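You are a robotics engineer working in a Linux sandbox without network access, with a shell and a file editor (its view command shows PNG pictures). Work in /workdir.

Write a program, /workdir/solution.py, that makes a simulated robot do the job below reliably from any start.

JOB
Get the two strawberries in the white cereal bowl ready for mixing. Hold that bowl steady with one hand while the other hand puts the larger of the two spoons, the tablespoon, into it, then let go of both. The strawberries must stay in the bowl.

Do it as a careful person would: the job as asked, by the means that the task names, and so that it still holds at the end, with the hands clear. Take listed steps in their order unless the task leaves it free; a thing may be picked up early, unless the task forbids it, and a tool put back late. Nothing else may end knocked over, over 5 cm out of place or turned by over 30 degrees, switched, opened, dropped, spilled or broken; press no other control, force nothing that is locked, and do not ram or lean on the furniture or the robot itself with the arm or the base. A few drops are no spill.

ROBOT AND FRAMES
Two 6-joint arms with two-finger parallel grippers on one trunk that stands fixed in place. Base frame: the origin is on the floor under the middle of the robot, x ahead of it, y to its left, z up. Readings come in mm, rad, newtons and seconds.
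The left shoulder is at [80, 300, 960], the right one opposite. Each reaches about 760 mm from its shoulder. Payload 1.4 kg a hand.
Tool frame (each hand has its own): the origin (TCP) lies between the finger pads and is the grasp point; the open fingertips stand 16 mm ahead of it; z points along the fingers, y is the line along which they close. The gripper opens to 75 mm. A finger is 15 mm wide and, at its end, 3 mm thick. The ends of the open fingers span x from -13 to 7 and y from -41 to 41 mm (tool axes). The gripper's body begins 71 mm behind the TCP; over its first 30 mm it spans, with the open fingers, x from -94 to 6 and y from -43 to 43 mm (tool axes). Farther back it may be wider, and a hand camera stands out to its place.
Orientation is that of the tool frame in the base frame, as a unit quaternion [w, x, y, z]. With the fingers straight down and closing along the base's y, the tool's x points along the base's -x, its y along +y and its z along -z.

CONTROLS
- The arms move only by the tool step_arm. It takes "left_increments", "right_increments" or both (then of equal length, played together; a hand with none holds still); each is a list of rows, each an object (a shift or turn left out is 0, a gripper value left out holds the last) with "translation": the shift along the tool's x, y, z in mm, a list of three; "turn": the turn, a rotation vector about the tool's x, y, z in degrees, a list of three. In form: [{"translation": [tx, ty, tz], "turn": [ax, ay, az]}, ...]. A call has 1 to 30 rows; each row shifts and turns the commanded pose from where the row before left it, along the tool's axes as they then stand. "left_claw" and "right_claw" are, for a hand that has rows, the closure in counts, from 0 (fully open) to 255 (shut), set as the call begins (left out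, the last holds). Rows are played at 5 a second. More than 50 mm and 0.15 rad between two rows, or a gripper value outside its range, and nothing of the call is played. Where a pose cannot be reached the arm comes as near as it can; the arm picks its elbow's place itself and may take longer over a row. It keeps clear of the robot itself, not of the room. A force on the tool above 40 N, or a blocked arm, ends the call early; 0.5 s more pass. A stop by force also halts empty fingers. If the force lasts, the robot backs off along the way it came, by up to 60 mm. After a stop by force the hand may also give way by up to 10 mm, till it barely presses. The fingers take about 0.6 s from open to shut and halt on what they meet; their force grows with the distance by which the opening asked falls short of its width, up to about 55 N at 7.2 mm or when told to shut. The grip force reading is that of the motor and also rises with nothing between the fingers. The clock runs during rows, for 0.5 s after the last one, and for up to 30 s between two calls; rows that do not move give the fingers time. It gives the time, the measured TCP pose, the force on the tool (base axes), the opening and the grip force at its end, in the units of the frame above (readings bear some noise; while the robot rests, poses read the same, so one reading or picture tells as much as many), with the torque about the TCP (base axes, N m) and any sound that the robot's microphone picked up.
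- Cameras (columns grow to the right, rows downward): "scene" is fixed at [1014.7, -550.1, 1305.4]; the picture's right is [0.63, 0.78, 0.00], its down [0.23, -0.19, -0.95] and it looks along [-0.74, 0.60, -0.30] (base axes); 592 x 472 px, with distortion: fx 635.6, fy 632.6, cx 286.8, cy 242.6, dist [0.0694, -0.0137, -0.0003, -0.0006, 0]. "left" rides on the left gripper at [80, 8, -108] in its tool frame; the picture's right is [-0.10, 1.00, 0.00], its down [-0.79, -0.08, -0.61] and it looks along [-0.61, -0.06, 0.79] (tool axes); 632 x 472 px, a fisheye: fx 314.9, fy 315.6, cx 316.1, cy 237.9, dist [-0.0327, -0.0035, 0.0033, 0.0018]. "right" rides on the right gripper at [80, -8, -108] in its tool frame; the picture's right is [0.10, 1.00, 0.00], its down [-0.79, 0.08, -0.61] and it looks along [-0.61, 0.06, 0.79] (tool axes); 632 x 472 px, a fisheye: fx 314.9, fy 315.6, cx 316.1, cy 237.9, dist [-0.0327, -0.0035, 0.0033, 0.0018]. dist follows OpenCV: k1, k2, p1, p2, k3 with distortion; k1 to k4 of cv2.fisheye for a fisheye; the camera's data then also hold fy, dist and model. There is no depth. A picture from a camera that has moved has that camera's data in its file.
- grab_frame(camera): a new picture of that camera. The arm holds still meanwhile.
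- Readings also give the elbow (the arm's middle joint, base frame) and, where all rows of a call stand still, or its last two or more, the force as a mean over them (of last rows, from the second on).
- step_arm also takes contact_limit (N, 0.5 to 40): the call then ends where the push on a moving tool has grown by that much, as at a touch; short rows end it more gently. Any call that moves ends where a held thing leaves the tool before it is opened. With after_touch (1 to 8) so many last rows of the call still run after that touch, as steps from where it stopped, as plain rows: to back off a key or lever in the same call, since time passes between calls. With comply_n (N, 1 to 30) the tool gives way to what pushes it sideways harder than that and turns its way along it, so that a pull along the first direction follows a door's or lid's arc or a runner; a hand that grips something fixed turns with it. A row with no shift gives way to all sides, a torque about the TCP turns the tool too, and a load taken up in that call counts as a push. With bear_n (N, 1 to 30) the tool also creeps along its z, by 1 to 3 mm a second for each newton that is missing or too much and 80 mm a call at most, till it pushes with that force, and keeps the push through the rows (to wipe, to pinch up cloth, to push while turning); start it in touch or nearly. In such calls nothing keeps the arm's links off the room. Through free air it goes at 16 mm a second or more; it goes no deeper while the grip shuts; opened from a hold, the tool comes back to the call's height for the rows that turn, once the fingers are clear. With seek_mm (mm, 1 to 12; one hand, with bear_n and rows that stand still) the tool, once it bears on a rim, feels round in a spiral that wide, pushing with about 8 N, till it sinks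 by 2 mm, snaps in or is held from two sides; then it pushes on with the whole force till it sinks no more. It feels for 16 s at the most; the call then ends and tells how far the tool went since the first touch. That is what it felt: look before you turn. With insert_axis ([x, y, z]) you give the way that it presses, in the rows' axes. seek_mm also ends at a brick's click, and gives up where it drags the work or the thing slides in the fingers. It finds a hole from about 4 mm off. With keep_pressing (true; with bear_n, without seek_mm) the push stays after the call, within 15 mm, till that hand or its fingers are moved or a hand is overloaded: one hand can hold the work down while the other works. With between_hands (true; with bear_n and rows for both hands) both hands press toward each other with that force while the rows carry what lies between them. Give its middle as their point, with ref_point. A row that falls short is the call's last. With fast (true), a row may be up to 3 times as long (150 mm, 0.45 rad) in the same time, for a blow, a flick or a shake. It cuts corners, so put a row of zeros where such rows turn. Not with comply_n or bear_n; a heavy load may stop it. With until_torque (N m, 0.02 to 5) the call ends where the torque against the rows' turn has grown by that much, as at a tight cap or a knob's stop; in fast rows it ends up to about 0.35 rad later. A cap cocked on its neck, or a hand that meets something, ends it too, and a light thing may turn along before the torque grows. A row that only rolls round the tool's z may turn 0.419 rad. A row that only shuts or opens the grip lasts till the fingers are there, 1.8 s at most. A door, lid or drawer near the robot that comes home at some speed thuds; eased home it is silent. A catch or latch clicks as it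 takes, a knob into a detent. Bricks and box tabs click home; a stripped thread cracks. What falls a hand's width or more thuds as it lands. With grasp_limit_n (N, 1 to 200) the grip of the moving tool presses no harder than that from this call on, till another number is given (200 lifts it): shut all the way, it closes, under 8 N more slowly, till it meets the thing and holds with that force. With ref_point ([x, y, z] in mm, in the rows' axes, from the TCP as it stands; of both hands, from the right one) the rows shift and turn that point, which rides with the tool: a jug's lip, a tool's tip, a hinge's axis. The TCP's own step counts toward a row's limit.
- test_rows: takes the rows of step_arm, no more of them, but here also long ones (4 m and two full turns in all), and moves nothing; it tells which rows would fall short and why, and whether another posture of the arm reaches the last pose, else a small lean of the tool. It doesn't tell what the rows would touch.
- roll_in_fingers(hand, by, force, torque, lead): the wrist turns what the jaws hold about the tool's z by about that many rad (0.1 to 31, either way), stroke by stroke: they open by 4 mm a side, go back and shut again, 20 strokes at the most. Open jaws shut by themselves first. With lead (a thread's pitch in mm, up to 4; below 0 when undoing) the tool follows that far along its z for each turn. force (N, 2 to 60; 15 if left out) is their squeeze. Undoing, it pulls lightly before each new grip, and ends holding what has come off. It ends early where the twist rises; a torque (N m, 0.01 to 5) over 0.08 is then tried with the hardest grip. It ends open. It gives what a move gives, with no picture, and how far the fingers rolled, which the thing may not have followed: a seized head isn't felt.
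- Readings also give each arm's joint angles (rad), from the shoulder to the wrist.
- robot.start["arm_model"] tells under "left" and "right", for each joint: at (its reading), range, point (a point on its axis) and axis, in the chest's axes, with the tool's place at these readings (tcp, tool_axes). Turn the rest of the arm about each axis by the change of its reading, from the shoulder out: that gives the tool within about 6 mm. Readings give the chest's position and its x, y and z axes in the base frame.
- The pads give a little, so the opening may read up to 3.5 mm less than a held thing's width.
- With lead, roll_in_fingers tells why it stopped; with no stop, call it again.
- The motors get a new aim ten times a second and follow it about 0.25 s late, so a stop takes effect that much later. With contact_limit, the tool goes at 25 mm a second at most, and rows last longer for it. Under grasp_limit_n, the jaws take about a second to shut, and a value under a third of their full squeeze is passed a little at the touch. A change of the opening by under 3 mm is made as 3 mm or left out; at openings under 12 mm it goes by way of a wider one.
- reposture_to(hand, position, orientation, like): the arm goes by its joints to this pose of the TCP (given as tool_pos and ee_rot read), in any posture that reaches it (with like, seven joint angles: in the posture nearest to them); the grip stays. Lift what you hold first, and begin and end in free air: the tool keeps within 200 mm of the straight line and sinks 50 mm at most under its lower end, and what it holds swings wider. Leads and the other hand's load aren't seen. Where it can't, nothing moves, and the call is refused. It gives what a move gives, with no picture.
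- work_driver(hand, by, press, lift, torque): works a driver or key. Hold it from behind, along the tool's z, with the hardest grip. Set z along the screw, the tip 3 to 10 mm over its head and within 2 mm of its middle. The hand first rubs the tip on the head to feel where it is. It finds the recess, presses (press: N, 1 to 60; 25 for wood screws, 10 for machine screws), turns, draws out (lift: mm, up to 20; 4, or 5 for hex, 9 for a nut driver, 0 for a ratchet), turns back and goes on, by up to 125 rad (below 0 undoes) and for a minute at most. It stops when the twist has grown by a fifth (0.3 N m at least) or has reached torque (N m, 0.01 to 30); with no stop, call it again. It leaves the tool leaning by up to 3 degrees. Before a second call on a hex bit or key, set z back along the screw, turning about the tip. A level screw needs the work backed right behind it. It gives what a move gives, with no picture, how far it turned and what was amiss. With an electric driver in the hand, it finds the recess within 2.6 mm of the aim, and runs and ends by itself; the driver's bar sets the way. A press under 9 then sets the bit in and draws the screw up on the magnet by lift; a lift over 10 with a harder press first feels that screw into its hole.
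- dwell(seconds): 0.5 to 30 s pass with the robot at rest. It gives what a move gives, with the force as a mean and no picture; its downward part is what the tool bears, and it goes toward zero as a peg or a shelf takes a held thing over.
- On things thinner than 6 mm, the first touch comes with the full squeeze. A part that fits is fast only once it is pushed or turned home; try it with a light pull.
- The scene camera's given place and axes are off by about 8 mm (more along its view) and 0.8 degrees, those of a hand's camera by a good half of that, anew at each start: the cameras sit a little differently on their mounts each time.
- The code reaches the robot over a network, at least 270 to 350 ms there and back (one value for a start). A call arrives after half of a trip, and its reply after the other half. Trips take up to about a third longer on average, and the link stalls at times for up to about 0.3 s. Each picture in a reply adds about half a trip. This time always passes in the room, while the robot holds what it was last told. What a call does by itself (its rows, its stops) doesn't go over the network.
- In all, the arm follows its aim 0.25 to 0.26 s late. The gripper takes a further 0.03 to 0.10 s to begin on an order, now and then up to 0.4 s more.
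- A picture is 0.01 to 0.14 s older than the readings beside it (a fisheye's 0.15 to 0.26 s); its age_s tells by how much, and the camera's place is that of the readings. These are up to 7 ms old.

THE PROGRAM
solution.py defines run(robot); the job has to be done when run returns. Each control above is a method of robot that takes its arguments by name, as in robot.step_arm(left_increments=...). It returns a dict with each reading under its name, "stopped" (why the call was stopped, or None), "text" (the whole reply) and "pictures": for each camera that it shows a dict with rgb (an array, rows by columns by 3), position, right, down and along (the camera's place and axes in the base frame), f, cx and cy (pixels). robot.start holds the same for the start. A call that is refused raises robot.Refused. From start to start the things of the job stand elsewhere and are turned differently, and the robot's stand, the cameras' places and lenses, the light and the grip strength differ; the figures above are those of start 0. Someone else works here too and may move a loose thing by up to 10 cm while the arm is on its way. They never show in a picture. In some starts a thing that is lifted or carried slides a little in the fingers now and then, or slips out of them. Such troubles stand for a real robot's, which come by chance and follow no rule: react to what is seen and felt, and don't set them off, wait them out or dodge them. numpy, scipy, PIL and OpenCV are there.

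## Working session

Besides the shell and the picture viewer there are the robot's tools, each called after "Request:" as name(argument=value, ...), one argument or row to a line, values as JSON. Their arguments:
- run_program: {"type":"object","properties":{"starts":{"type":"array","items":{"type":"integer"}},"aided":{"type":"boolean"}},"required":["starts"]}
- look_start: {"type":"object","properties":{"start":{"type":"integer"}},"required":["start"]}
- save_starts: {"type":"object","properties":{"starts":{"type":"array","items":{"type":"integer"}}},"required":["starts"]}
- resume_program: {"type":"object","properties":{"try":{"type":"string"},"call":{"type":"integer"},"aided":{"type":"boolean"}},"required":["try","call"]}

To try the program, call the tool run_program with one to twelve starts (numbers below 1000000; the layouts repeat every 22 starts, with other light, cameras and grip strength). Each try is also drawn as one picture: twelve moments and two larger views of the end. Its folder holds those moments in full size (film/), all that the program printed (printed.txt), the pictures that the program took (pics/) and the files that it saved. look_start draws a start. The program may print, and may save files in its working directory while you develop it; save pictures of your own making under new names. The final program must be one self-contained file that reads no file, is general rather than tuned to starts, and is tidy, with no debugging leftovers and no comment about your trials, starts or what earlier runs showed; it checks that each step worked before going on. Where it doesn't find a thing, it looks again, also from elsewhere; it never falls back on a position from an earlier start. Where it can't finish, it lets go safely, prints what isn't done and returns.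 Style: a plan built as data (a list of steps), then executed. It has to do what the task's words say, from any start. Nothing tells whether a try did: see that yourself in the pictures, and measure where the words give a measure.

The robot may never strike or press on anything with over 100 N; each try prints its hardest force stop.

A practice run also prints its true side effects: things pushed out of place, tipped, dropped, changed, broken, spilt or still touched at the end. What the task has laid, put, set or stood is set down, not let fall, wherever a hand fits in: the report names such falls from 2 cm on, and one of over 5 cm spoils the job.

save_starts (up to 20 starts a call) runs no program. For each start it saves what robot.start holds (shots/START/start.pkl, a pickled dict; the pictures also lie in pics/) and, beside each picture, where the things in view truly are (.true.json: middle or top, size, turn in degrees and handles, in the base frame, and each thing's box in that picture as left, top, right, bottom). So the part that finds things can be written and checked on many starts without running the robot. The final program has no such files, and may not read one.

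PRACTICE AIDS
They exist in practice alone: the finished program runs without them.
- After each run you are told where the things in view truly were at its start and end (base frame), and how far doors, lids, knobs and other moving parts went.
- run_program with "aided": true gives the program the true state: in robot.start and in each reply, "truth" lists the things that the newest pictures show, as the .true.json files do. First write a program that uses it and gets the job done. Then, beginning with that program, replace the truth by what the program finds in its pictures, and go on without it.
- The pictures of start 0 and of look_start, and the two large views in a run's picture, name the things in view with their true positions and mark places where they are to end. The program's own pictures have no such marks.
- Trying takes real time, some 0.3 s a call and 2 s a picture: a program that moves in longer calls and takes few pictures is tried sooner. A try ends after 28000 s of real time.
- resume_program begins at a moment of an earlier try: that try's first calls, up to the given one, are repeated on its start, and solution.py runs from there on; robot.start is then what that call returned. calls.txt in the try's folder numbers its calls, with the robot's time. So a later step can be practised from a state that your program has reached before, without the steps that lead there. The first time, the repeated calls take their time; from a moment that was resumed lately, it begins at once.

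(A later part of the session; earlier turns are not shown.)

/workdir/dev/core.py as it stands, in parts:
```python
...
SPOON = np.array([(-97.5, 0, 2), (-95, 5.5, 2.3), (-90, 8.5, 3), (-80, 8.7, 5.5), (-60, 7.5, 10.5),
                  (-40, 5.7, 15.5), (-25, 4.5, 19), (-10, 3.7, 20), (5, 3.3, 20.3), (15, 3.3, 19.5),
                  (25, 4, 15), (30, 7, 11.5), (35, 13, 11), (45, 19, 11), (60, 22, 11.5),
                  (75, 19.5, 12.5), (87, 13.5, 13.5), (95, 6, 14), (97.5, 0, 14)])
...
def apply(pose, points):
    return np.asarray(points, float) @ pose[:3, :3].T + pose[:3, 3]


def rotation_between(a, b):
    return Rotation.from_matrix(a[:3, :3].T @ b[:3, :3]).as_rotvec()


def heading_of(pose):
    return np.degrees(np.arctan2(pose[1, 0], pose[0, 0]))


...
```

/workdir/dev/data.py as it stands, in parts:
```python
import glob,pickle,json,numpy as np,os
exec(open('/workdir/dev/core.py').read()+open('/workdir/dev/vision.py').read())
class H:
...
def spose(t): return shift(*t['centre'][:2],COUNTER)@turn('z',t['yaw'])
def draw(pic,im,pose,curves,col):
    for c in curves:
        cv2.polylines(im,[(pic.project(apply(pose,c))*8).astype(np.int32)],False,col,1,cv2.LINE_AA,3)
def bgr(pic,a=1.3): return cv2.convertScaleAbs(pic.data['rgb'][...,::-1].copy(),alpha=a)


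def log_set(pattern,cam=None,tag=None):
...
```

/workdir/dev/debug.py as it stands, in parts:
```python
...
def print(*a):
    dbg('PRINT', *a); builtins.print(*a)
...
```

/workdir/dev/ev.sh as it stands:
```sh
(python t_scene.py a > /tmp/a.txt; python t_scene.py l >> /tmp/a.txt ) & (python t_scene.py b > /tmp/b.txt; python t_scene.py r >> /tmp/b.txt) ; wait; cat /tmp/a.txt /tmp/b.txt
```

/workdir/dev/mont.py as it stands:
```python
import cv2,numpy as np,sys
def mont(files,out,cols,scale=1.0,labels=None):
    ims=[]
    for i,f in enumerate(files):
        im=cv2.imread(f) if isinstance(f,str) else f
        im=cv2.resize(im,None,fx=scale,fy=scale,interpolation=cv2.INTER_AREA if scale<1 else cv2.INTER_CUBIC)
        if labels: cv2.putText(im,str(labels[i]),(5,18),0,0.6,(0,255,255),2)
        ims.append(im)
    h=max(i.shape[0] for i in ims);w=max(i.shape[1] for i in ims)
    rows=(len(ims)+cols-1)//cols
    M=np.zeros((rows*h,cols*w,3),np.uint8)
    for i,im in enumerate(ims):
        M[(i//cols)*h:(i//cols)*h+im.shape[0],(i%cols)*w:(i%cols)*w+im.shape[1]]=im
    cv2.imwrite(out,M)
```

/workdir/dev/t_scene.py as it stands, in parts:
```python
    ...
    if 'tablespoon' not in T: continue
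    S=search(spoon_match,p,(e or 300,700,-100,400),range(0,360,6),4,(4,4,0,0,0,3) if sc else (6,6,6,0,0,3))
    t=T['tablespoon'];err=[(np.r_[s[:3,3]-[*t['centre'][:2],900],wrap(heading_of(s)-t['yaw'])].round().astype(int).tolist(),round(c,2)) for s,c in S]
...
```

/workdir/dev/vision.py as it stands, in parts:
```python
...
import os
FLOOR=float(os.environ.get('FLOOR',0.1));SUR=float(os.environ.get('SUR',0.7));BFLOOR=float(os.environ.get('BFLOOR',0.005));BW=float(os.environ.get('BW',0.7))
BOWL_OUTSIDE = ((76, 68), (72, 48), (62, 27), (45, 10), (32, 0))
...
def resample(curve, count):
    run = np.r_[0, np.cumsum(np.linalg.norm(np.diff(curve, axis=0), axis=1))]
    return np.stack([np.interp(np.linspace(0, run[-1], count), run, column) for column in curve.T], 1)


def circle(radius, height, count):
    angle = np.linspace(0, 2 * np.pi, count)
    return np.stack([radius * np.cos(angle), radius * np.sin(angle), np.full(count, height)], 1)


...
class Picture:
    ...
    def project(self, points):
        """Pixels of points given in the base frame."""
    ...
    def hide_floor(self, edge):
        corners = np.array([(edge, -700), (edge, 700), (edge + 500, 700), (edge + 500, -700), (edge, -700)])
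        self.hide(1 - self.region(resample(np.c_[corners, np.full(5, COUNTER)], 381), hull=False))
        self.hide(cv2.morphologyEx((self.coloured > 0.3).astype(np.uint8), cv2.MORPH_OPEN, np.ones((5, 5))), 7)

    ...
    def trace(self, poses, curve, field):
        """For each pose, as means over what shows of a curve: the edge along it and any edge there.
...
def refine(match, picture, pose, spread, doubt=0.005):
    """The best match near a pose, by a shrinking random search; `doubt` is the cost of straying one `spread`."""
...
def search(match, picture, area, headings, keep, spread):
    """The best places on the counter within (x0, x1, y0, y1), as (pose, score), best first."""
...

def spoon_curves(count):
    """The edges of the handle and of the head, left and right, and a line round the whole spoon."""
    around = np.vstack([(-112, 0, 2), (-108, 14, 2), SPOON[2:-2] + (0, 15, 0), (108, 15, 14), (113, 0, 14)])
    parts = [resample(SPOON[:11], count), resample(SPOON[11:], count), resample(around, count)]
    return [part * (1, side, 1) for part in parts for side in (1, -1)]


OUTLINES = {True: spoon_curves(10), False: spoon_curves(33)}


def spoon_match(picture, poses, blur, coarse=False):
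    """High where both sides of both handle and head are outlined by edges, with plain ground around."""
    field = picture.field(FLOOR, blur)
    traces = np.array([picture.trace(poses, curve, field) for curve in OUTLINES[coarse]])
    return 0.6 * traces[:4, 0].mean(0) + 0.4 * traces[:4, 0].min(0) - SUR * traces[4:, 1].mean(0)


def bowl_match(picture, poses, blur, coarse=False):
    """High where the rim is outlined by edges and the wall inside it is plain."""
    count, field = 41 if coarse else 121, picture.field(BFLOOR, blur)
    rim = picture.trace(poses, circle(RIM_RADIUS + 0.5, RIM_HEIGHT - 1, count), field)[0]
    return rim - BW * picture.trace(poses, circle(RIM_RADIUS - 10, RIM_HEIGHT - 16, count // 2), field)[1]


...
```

View /workdir/dev/m0.png

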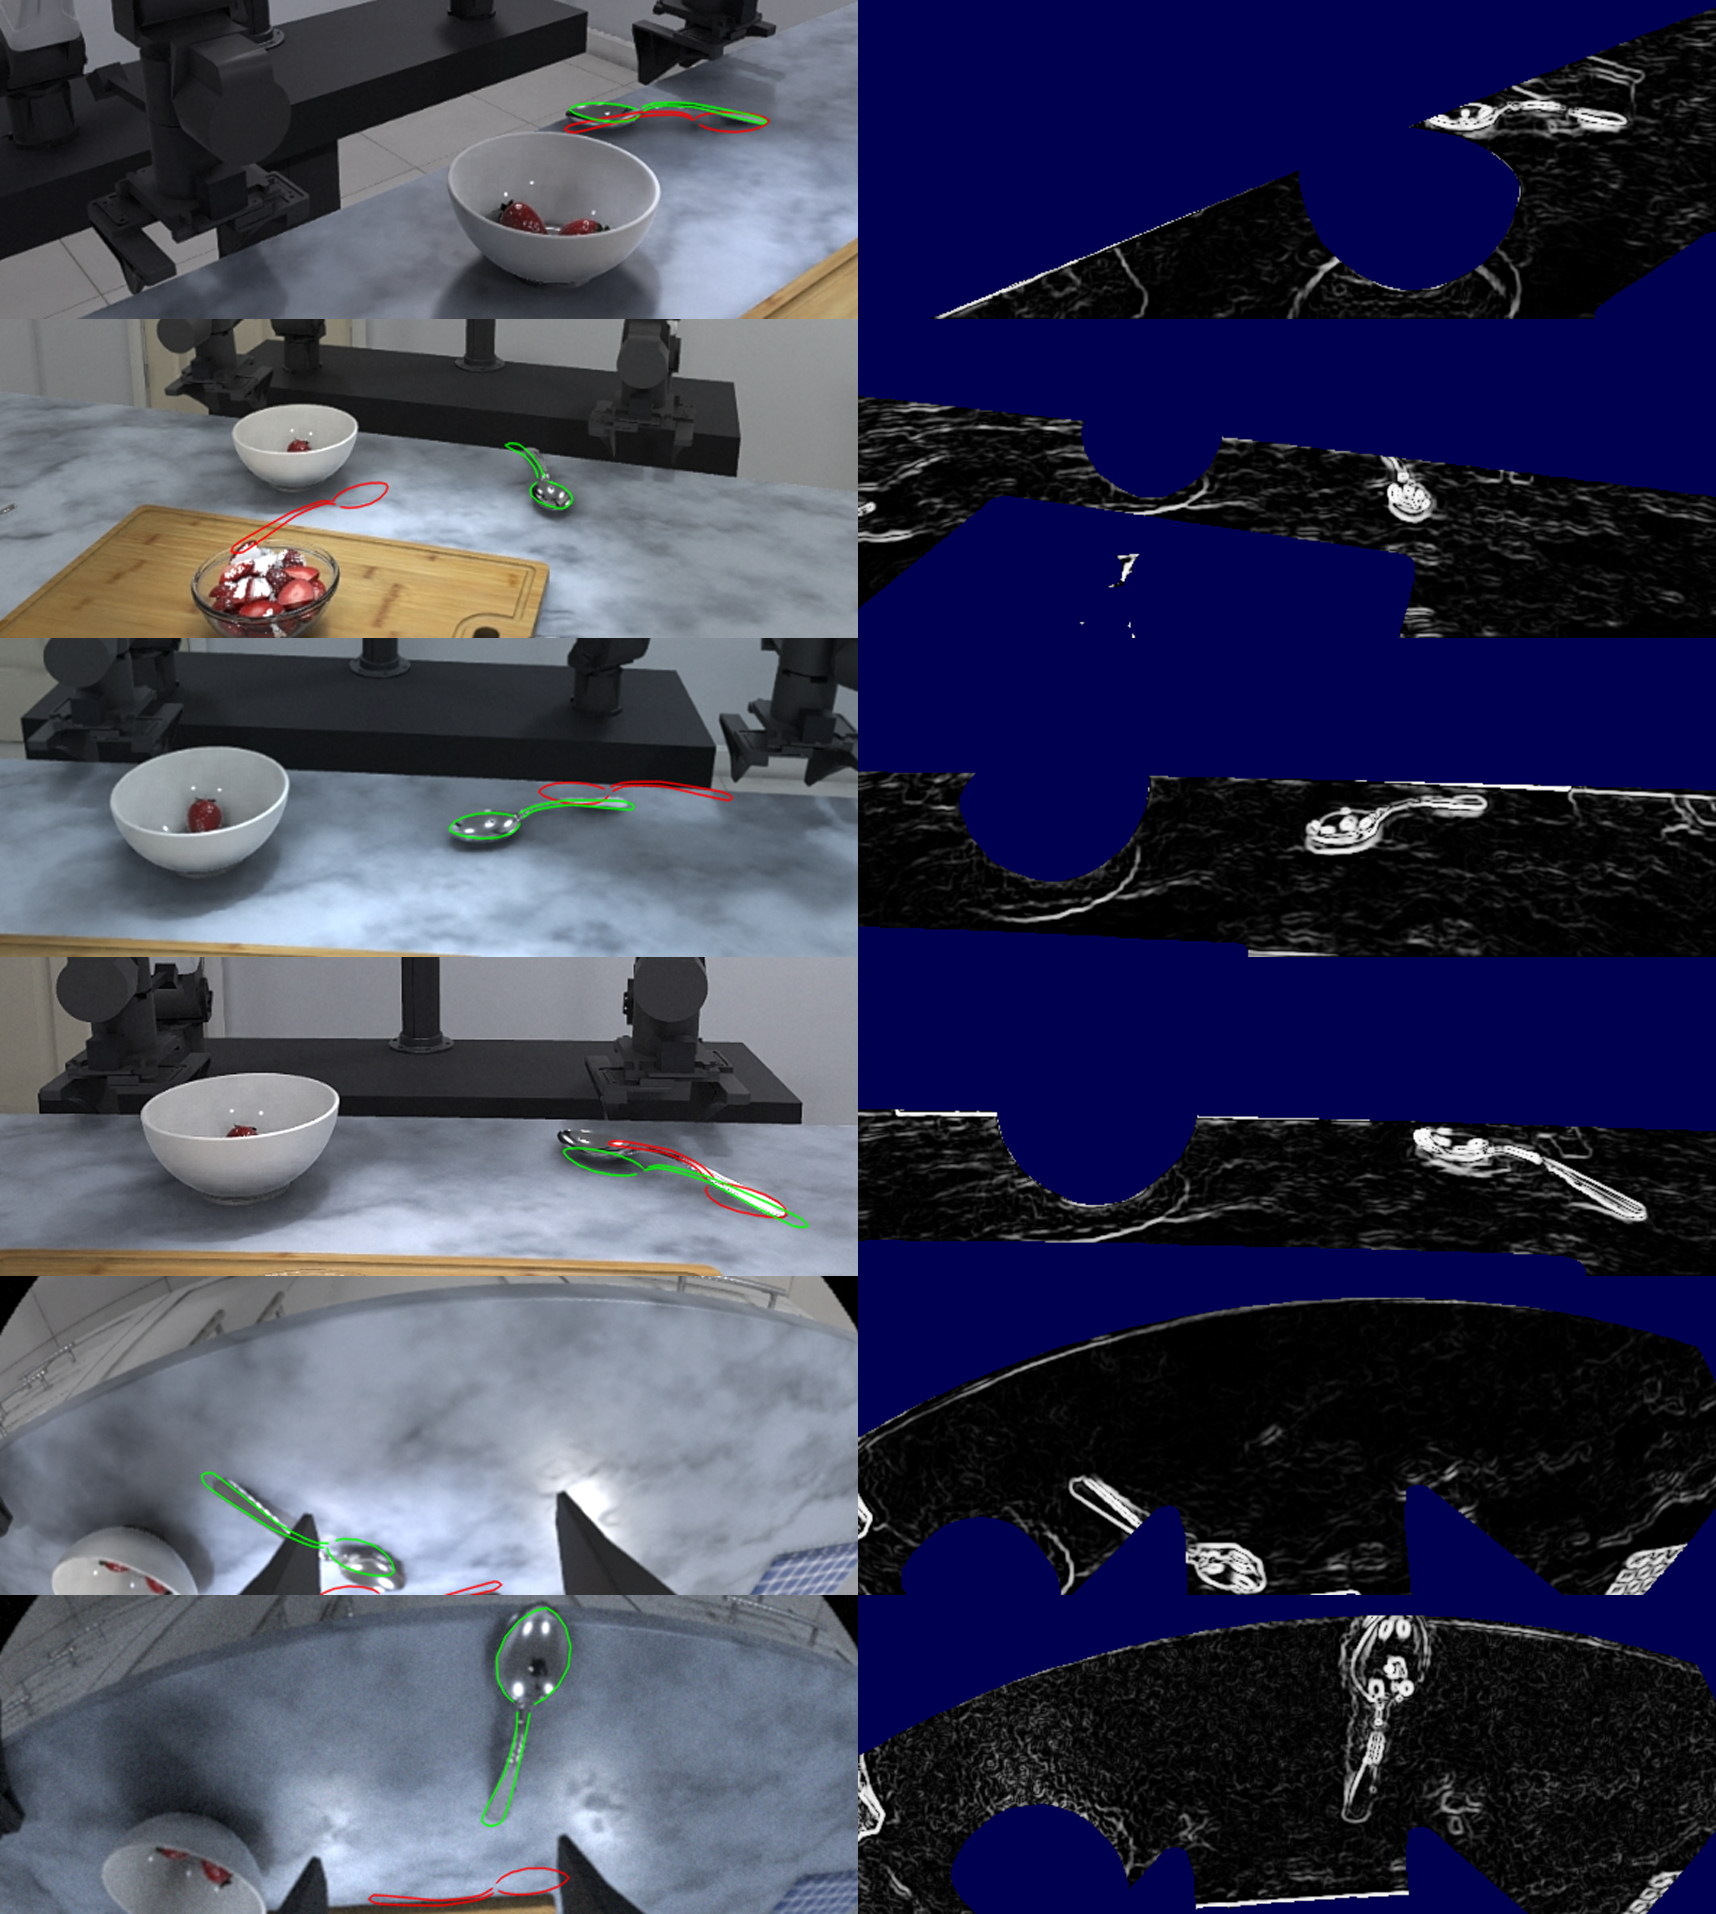

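```bash
cd /workdir/dev && python - <<'E'
s=open('vision.py').read()
s=s.replace("np.ones((5, 5))), 7)","np.ones((5, 5))), 11)")
old=s[s.index("def spoon_curves"):s.index("def bowl_match")]
s=s.replace(old,'''def spoon_curves(count):
    """Left and right: the edges of the handle and of the head, a line within the head and one round it all."""
    around = np.vstack([(-112, 0, 2), (-108, 14, 2), SPOON[2:-2] + (0, 15, 0), (108, 15, 14), (113, 0, 14)])
    parts = [SPOON[:11], SPOON[11:], SPOON[11:-1] * (1, 0.45, 0.8), around]
    return [resample(part, count) * (1, side, 1) for part in parts for side in (1, -1)]


OUTLINES = {True: spoon_curves(10), False: spoon_curves(33)}
WA=float(os.environ.get('WA',0.3));WI=float(os.environ.get('WI',0.3));WM=float(os.environ.get('WM',0.4))

def spoon_match(picture, poses, blur, coarse=False):
    """High where both sides of both handle and head are outlined by edges, with plain ground around."""
    field = picture.field(FLOOR, blur)
    along, busy = np.array([picture.trace(poses, curve, field) for curve in OUTLINES[coarse]]).transpose(1, 0, 2)
    edges = (1 - WA) * along[:4] + WA * busy[:4]
    return (1 - WM) * edges.mean(0) + WM * edges.min(0) + WI * busy[4:6].min(0) - SUR * busy[6:].mean(0)


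''')
open('vision.py','w').write(s)
s=open('t_scene.py').read()
s=s.replace("(6,6,6,0,0,3)","(8,8,8,0,0,3)")
open('t_scene.py','w').write(s)
E
bash ev.sh; echo; FLOOR=0.2 WA=0.5 WM=0.6 SUR=1 bash ev.sh
```

```text
0 ([-16, 48, 0, 137], 0.35) [0.33] [0.35]
12 ([43, 9, 0, 8], 0.49) [0.49] [0.47]
15 ([30, -16, 0, 1], 0.38) [0.38] [0.36]
a true [0.33 0.41 0.52 0.7 ] false [0.34 0.39 0.47]
007_start50:0 ([-26, 24, 0, -1], 0.31) [0.31] [0.26]
l true [0.31 0.4  0.51 0.61] false [0.27 0.3  0.36]
007_start44:2 ([22, 10, 0, 8], 0.37) [0.37] [0.32]
007_start50:2 ([15, -29, 0, 16], 0.49) [0.48] [0.49]
b true [0.36 0.4  0.5  0.68] false [0.31 0.37 0.49]
007_start48:1 ([53, 29, 3, -2], 0.5) [0.48] [0.5]
007_start58:1 ([14, 26, 6, 2], 0.43) [0.43] [0.41]
007_start59:1 ([-80, -59, -4, -115], 0.31) [0.29] [0.31]
r true [0.29 0.39 0.43 0.58] false [0.28 0.42 0.5 ]

0 ([-1, 18, 0, 16], 0.3) [0] [0.3]
12 ([61, 19, 0, 4], 0.42) [0.34] [0.42]
15 ([34, -16, 0, -1], 0.33) [0.33] [0.31]
a true [0.   0.34 0.46 0.64] false [0.25 0.33 0.42]
007_start50:0 ([-27, 24, 1, -1], 0.27) [0.27] [0.23]
l true [0.27 0.32 0.44 0.55] false [0.21 0.23 0.26]
22 ([-13, -2, 0, 175], 0.3) [0.28] [0.3]
007_start44:2 ([3, -3, 0, 14], 0.23) [0.23] [0.23]
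007_start50:2 ([15, -30, 0, 16], 0.44) [0.41] [0.44]
b true [0.23 0.32 0.42 0.64] false [0.24 0.3  0.44]
007_start48:1 ([21, -2, 21, -3], 0.48) [0.48] [0.44]
007_start58:1 ([29, 44, -4, 173], 0.36) [0.36] [0.36]
007_start59:1 ([-80, -59, -4, -115], 0.28) [0.2] [0.28]
r true [0.2  0.31 0.38 0.54] false [0.22 0.37 0.44]
```

```bash
cd /workdir/dev && sed -i "s/'FLOOR',0.1)/'FLOOR',0.15)/; s/'SUR',0.7)/'SUR',0.8)/; s/'WA',0.3)/'WA',0.35)/; s/'WM',0.4)/'WM',0.5)/" vision.py && cat > t_close.py <<'E'
from data import *
from mont import mont
import sys,time
ims=[]
for i,p,T in log_set('00[56]*','left','hover,near'):
    if 'tablespoon' not in T: continue
    t=T['tablespoon'];S=spose(t);c=S[:2,3];t0=time.time()
    f=search(spoon_match,p,(c[0]-20,c[0]+21,c[1]-20,c[1]+21),heading_of(S)+np.arange(-12,13,3),2,(6,5,6,0,2,3))[0]
    g=refine(spoon_match,p,f[0],(3,2,3,3,2,1))
    e=lambda X:np.r_[(np.linalg.inv(S)@X)[:3,3],np.degrees(rotation_between(S,X))].round(1)
    print(i,p.tag,e(f[0]),round(f[1],2),e(g[0]),round(g[1],2),round(time.time()-t0,1))
    im=bgr(p);draw(p,im,g[0],OUTLINES[False][:4],(0,255,0));ims.append(im[:340,130:500])
mont(ims[::2][:15],'m0.png',5,1.0)
E
python t_close.py
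```

```text
005_start1:1 hover [-2.5  4.7  0.4 -0.  -0.1  0.8] 0.33 [-2.5  4.2  0.7 -2.  -0.1  0.7] 0.34 0.4
005_start1:3 hover [-4.3  1.7  1.3  0.   3.3 -0.8] 0.46 [-3.1  1.4  1.9 -1.9  5.2 -0.4] 0.5 0.4
005_start1:4 near [ 3.   4.2 -2.   0.   3.5 -1.4] 0.47 [ 3.2  4.1 -1.9 -0.9  4.1 -1.2] 0.47 0.5
005_start1:12 hover [ 3.9  2.6 -3.1  0.  -0.4  0.4] 0.42 [ 4.3  3.1 -3.6  2.7 -0.4  0.4] 0.43 0.4
005_start1:13 near [ 4.4 -0.2 -2.3 -0.  -0.1  0.7] 0.43 [ 4.9  0.  -2.6  1.5 -0.2  0.5] 0.43 0.5
005_start1:26 hover2 [18.2  1.5  3.1  0.  -1.3  1.4] 0.55 [19.1  1.6  3.   0.7 -1.3  1.4] 0.56 0.4
005_start1:27 near2 [ 0.5 -0.6  5.7 -0.  -1.1  0.9] 0.39 [ 0.6 -0.6  5.6  0.5 -1.2  0.9] 0.39 0.4
006_start0:1 hover [ 2.   7.3  5.  -0.   2.4 -1.8] 0.48 [ 2.2  7.1  5.6 -1.   3.  -1.6] 0.49 0.4
006_start0:2 near [11.1  5.3  0.9  0.1  2.  -3. ] 0.38 [10.9  5.3  1.2  0.3  2.2 -3. ] 0.39 0.5
006_start0:14 hover2 [0.  3.3 8.  0.  0.4 0.1] 0.38 [0.8 3.3 8.  0.1 0.5 0.1] 0.38 0.4
006_start0:15 near2 [21.1 -4.2  4.2 -0.   0.5 -1.8] 0.18 [21.4 -4.4  4.1 -1.   0.4 -1.8] 0.18 0.5
006_start1:1 hover [-0.8  4.  -2.5  0.   2.3 -0.2] 0.47 [-0.9  4.2 -2.   0.7  2.6 -0.2] 0.47 0.4
006_start1:3 hover [-1.2  4.4  3.3  0.   3.5 -0.3] 0.5 [-1.5  4.4  4.5  0.5  4.2 -0.3] 0.51 0.4
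006_start1:4 near [ 6.8  5.9 -1.3  0.   1.6 -1.4] 0.37 [ 7.2  5.7 -1.6 -0.3  3.4 -1.5] 0.37 0.5
006_start1:8 hover [-1.6  3.5 -1.3  0.1  2.9 -1.5] 0.44 [-1.5  3.2 -0.5 -1.3  3.6 -1.3] 0.45 0.4
006_start1:9 near [ 2.6  4.6 -1.2  0.   3.9 -1.3] 0.43 [ 2.5  3.9 -0.  -2.9  4.9 -0.8] 0.46 0.5
006_start1:21 hover2 [ 4.2  6.   1.8 -0.   0.8  2.1] 0.36 [ 4.2  5.7  1.7 -0.5  0.8  1.9] 0.37 0.5
006_start1:22 near2 [ 5.7  3.4 -0.1 -0.  -0.7  0.9] 0.4 [ 5.9  3.7 -0.4  1.3 -0.9  1. ] 0.41 0.4
006_start5:1 hover [ 5.9 -3.1  0.7  0.  -1.6  1.9] 0.47 [ 6.  -3.8  0.5 -2.2 -1.9  2. ] 0.48 0.4
006_start5:2 near [ 5.3 -3.4  1.7  0.  -1.4  1.6] 0.48 [ 5.2 -3.6  1.6 -1.  -1.7  1.6] 0.48 0.5
006_start5:14 hover2 [ 5.9  2.1  7.8  0.  -1.   1.9] 0.49 [ 5.1  2.5  8.5  2.  -0.8  2. ] 0.5 0.4
006_start5:15 near2 [ 7.4 -0.2 -1.9 -0.   2.5 -0.2] 0.31 [ 7.9 -0.3 -1.9 -1.   2.7 -0.2] 0.31 0.5
006_start9:1 hover [ 3.8  2.3 -2.3  0.1 -2.4  4.2] 0.49 [ 4.   2.1 -2.1 -0.7 -2.9  4.2] 0.49 0.4
006_start9:2 near [ 2.8  0.2 -1.5  0.1 -2.4  4.2] 0.5 [ 3.1  0.1 -1.2 -0.9 -2.9  4.3] 0.5 0.5
006_start9:9 hover [ 0.5  1.  -2.9 -0.2  2.9  3.4] 0.53 [ 0.8  0.8 -2.7 -1.2  3.4  3.4] 0.53 0.4
006_start9:10 near [ 10.9   0.1 -10.5  -0.    1.7   2.8] 0.49 [ 10.9  -0.1 -10.4  -1.3   1.7   2.8] 0.5 0.5
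006_start9:22 hover2 [  4.9  -5.1 -13.2   0.2   1.8  -2.7] 0.36 [  6.9  -7.5 -11.3  -5.9   3.8  -0.3] 0.46 0.4
006_start9:23 near2 [-24.5  -0.7  -7.4   0.    1.5  -3.7] 0.32 [-24.7  -1.5  -7.6  -3.8   1.6  -3.6] 0.37 0.4
```

View /workdir/dev/m0.png

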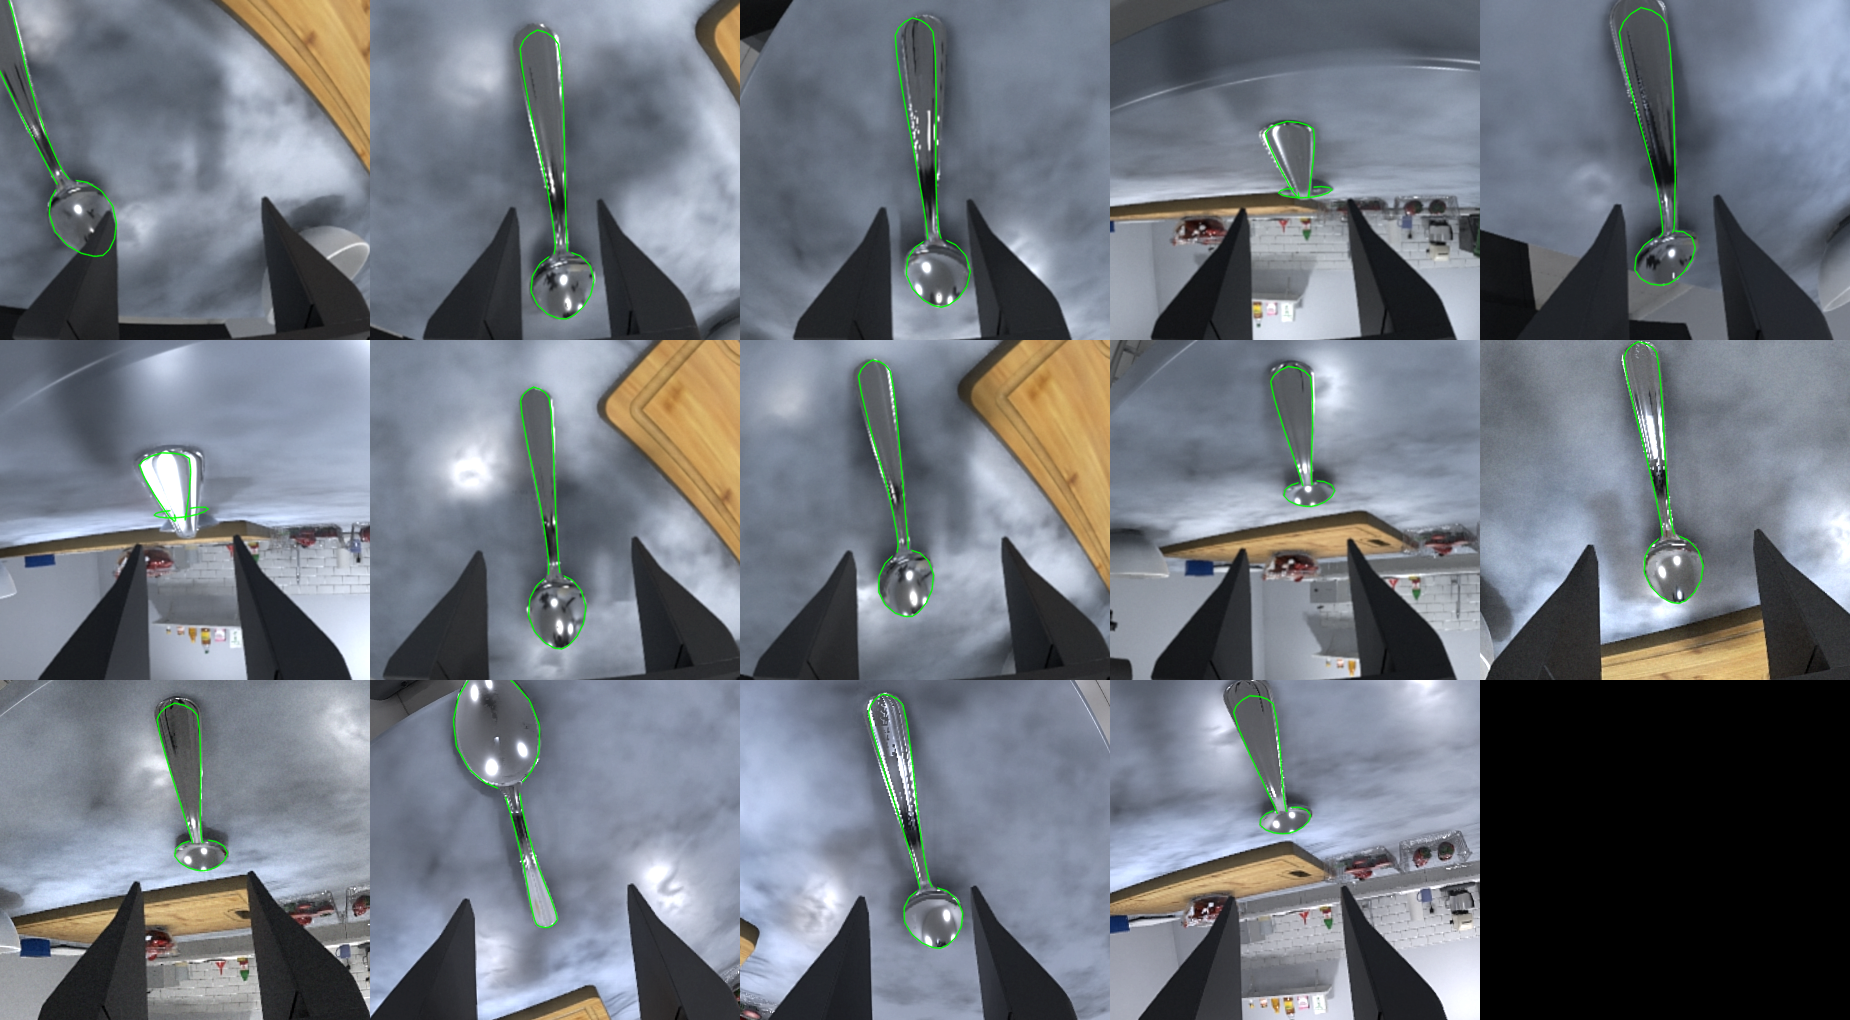

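```bash
cd /workdir/dev && cat > t_model.py <<'E'
from data import *
from mont import mont
import data,sys,time
from scipy.optimize import minimize
D=[]
for i,p,T in itertools.chain(log_set('00[56]*','left','hover,near'),log_set('007*','left')):
    if 'tablespoon' not in T or '2' in p.tag or i.endswith(('start50:0','start48:0','start58:0','start45:0')): continue
    S=spose(T['tablespoon']);c=S[:2,3]
    f=search(spoon_match,p,(c[0]-20,c[0]+21,c[1]-20,c[1]+21),heading_of(S)+np.arange(-12,13,3),2,(6,5,6,0,2,3))[0]
    D.append([p,f[0],S])
print(len(D))
M=SPOON.copy();M[1:8,1]*=1.15
def mk(M):
    cs=[resample(M[:11],50),resample(M[10:],40)]
    def m(p,poses,blur):
        f=p.field(0.1,blur);return sum(p.trace(poses,c*(1,s,1),f)[0] for s in(1,-1) for c in cs)/4
    return m
def total(M,bl): m=mk(M);return np.mean([m(p,X[None],bl)[0] for p,X,S in D])
for it,bl in enumerate((2,1.5,1.5,1,1)):
    m=mk(M)
    for d in D: d[1]=refine(m,d[0],d[1],(2,1,2,2,1,0.7),0.002)[0]
    for rep in range(2):
      for k in range(len(M)):
        for j in ((0,) if k in(0,len(M)-1) else (1,2) if it>0 and k not in (1,len(M)-2) else (1,)):
            best=None
            for dv in(-.5,-.25,0,.25,.5):
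                N=M.copy();N[k,j]+=dv;sc=total(N,bl)-(0.0006*((N[k,2]-SPOON[k,2])**2))
                if best is None or sc>best[0]:best=(sc,N)
            M=best[1]
    print(it,round(total(M,1),3),round(total(SPOON,1),3),np.mean([(np.linalg.inv(S)@X)[:3,3] for p,X,S in D],0).round(1))
print(M.round(1).tolist())
ims=[]
for p,X,S in D[1:20:2]:
    s,y=np.meshgrid(np.arange(-110,110,.25),np.arange(-26,26,.25));P=np.dstack([s,y,np.interp(s,M[:,0],M[:,2])])
    im=cv2.remap(bgr(p,1.4),p.project(apply(X,P)).astype(np.float32),None,cv2.INTER_CUBIC)
    for sg in(1,-1):
        for a,b,_ in resample(M,50): cv2.circle(im,(int((a+110)*4),int((sg*b+26)*4)),1,(0,255,0),-1)
    ims.append(im)
mont(ims,'m0.png',2,1.0)
E
python t_model.py
```

```text
24
0 0.389 0.368 [ 1.8  2.8 -0.8]
1 0.41 0.38 [ 1.6  2.8 -0.4]
2 0.414 0.382 [ 1.4  2.7 -0.2]
3 0.415 0.383 [ 1.3  2.7 -0.1]
4 0.416 0.384 [ 1.2  2.7 -0. ]
[[-97.2, 0.0, 2.0], [-95.0, 6.3, 2.3], [-90.0, 9.3, 3.0], [-80.0, 9.0, 5.2], [-60.0, 7.6, 10.2], [-40.0, 6.1, 15.2], [-25.0, 4.9, 19.0], [-10.0, 3.8, 20.0], [5.0, 3.3, 20.3], [15.0, 4.0, 19.5], [25.0, 4.8, 14.8], [30.0, 6.2, 12.0], [35.0, 13.2, 11.5], [45.0, 20.0, 11.5], [60.0, 22.0, 11.8], [75.0, 19.2, 12.2], [87.0, 13.8, 13.0], [95.0, 6.0, 14.0], [96.5, 0.0, 14.0]]
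```

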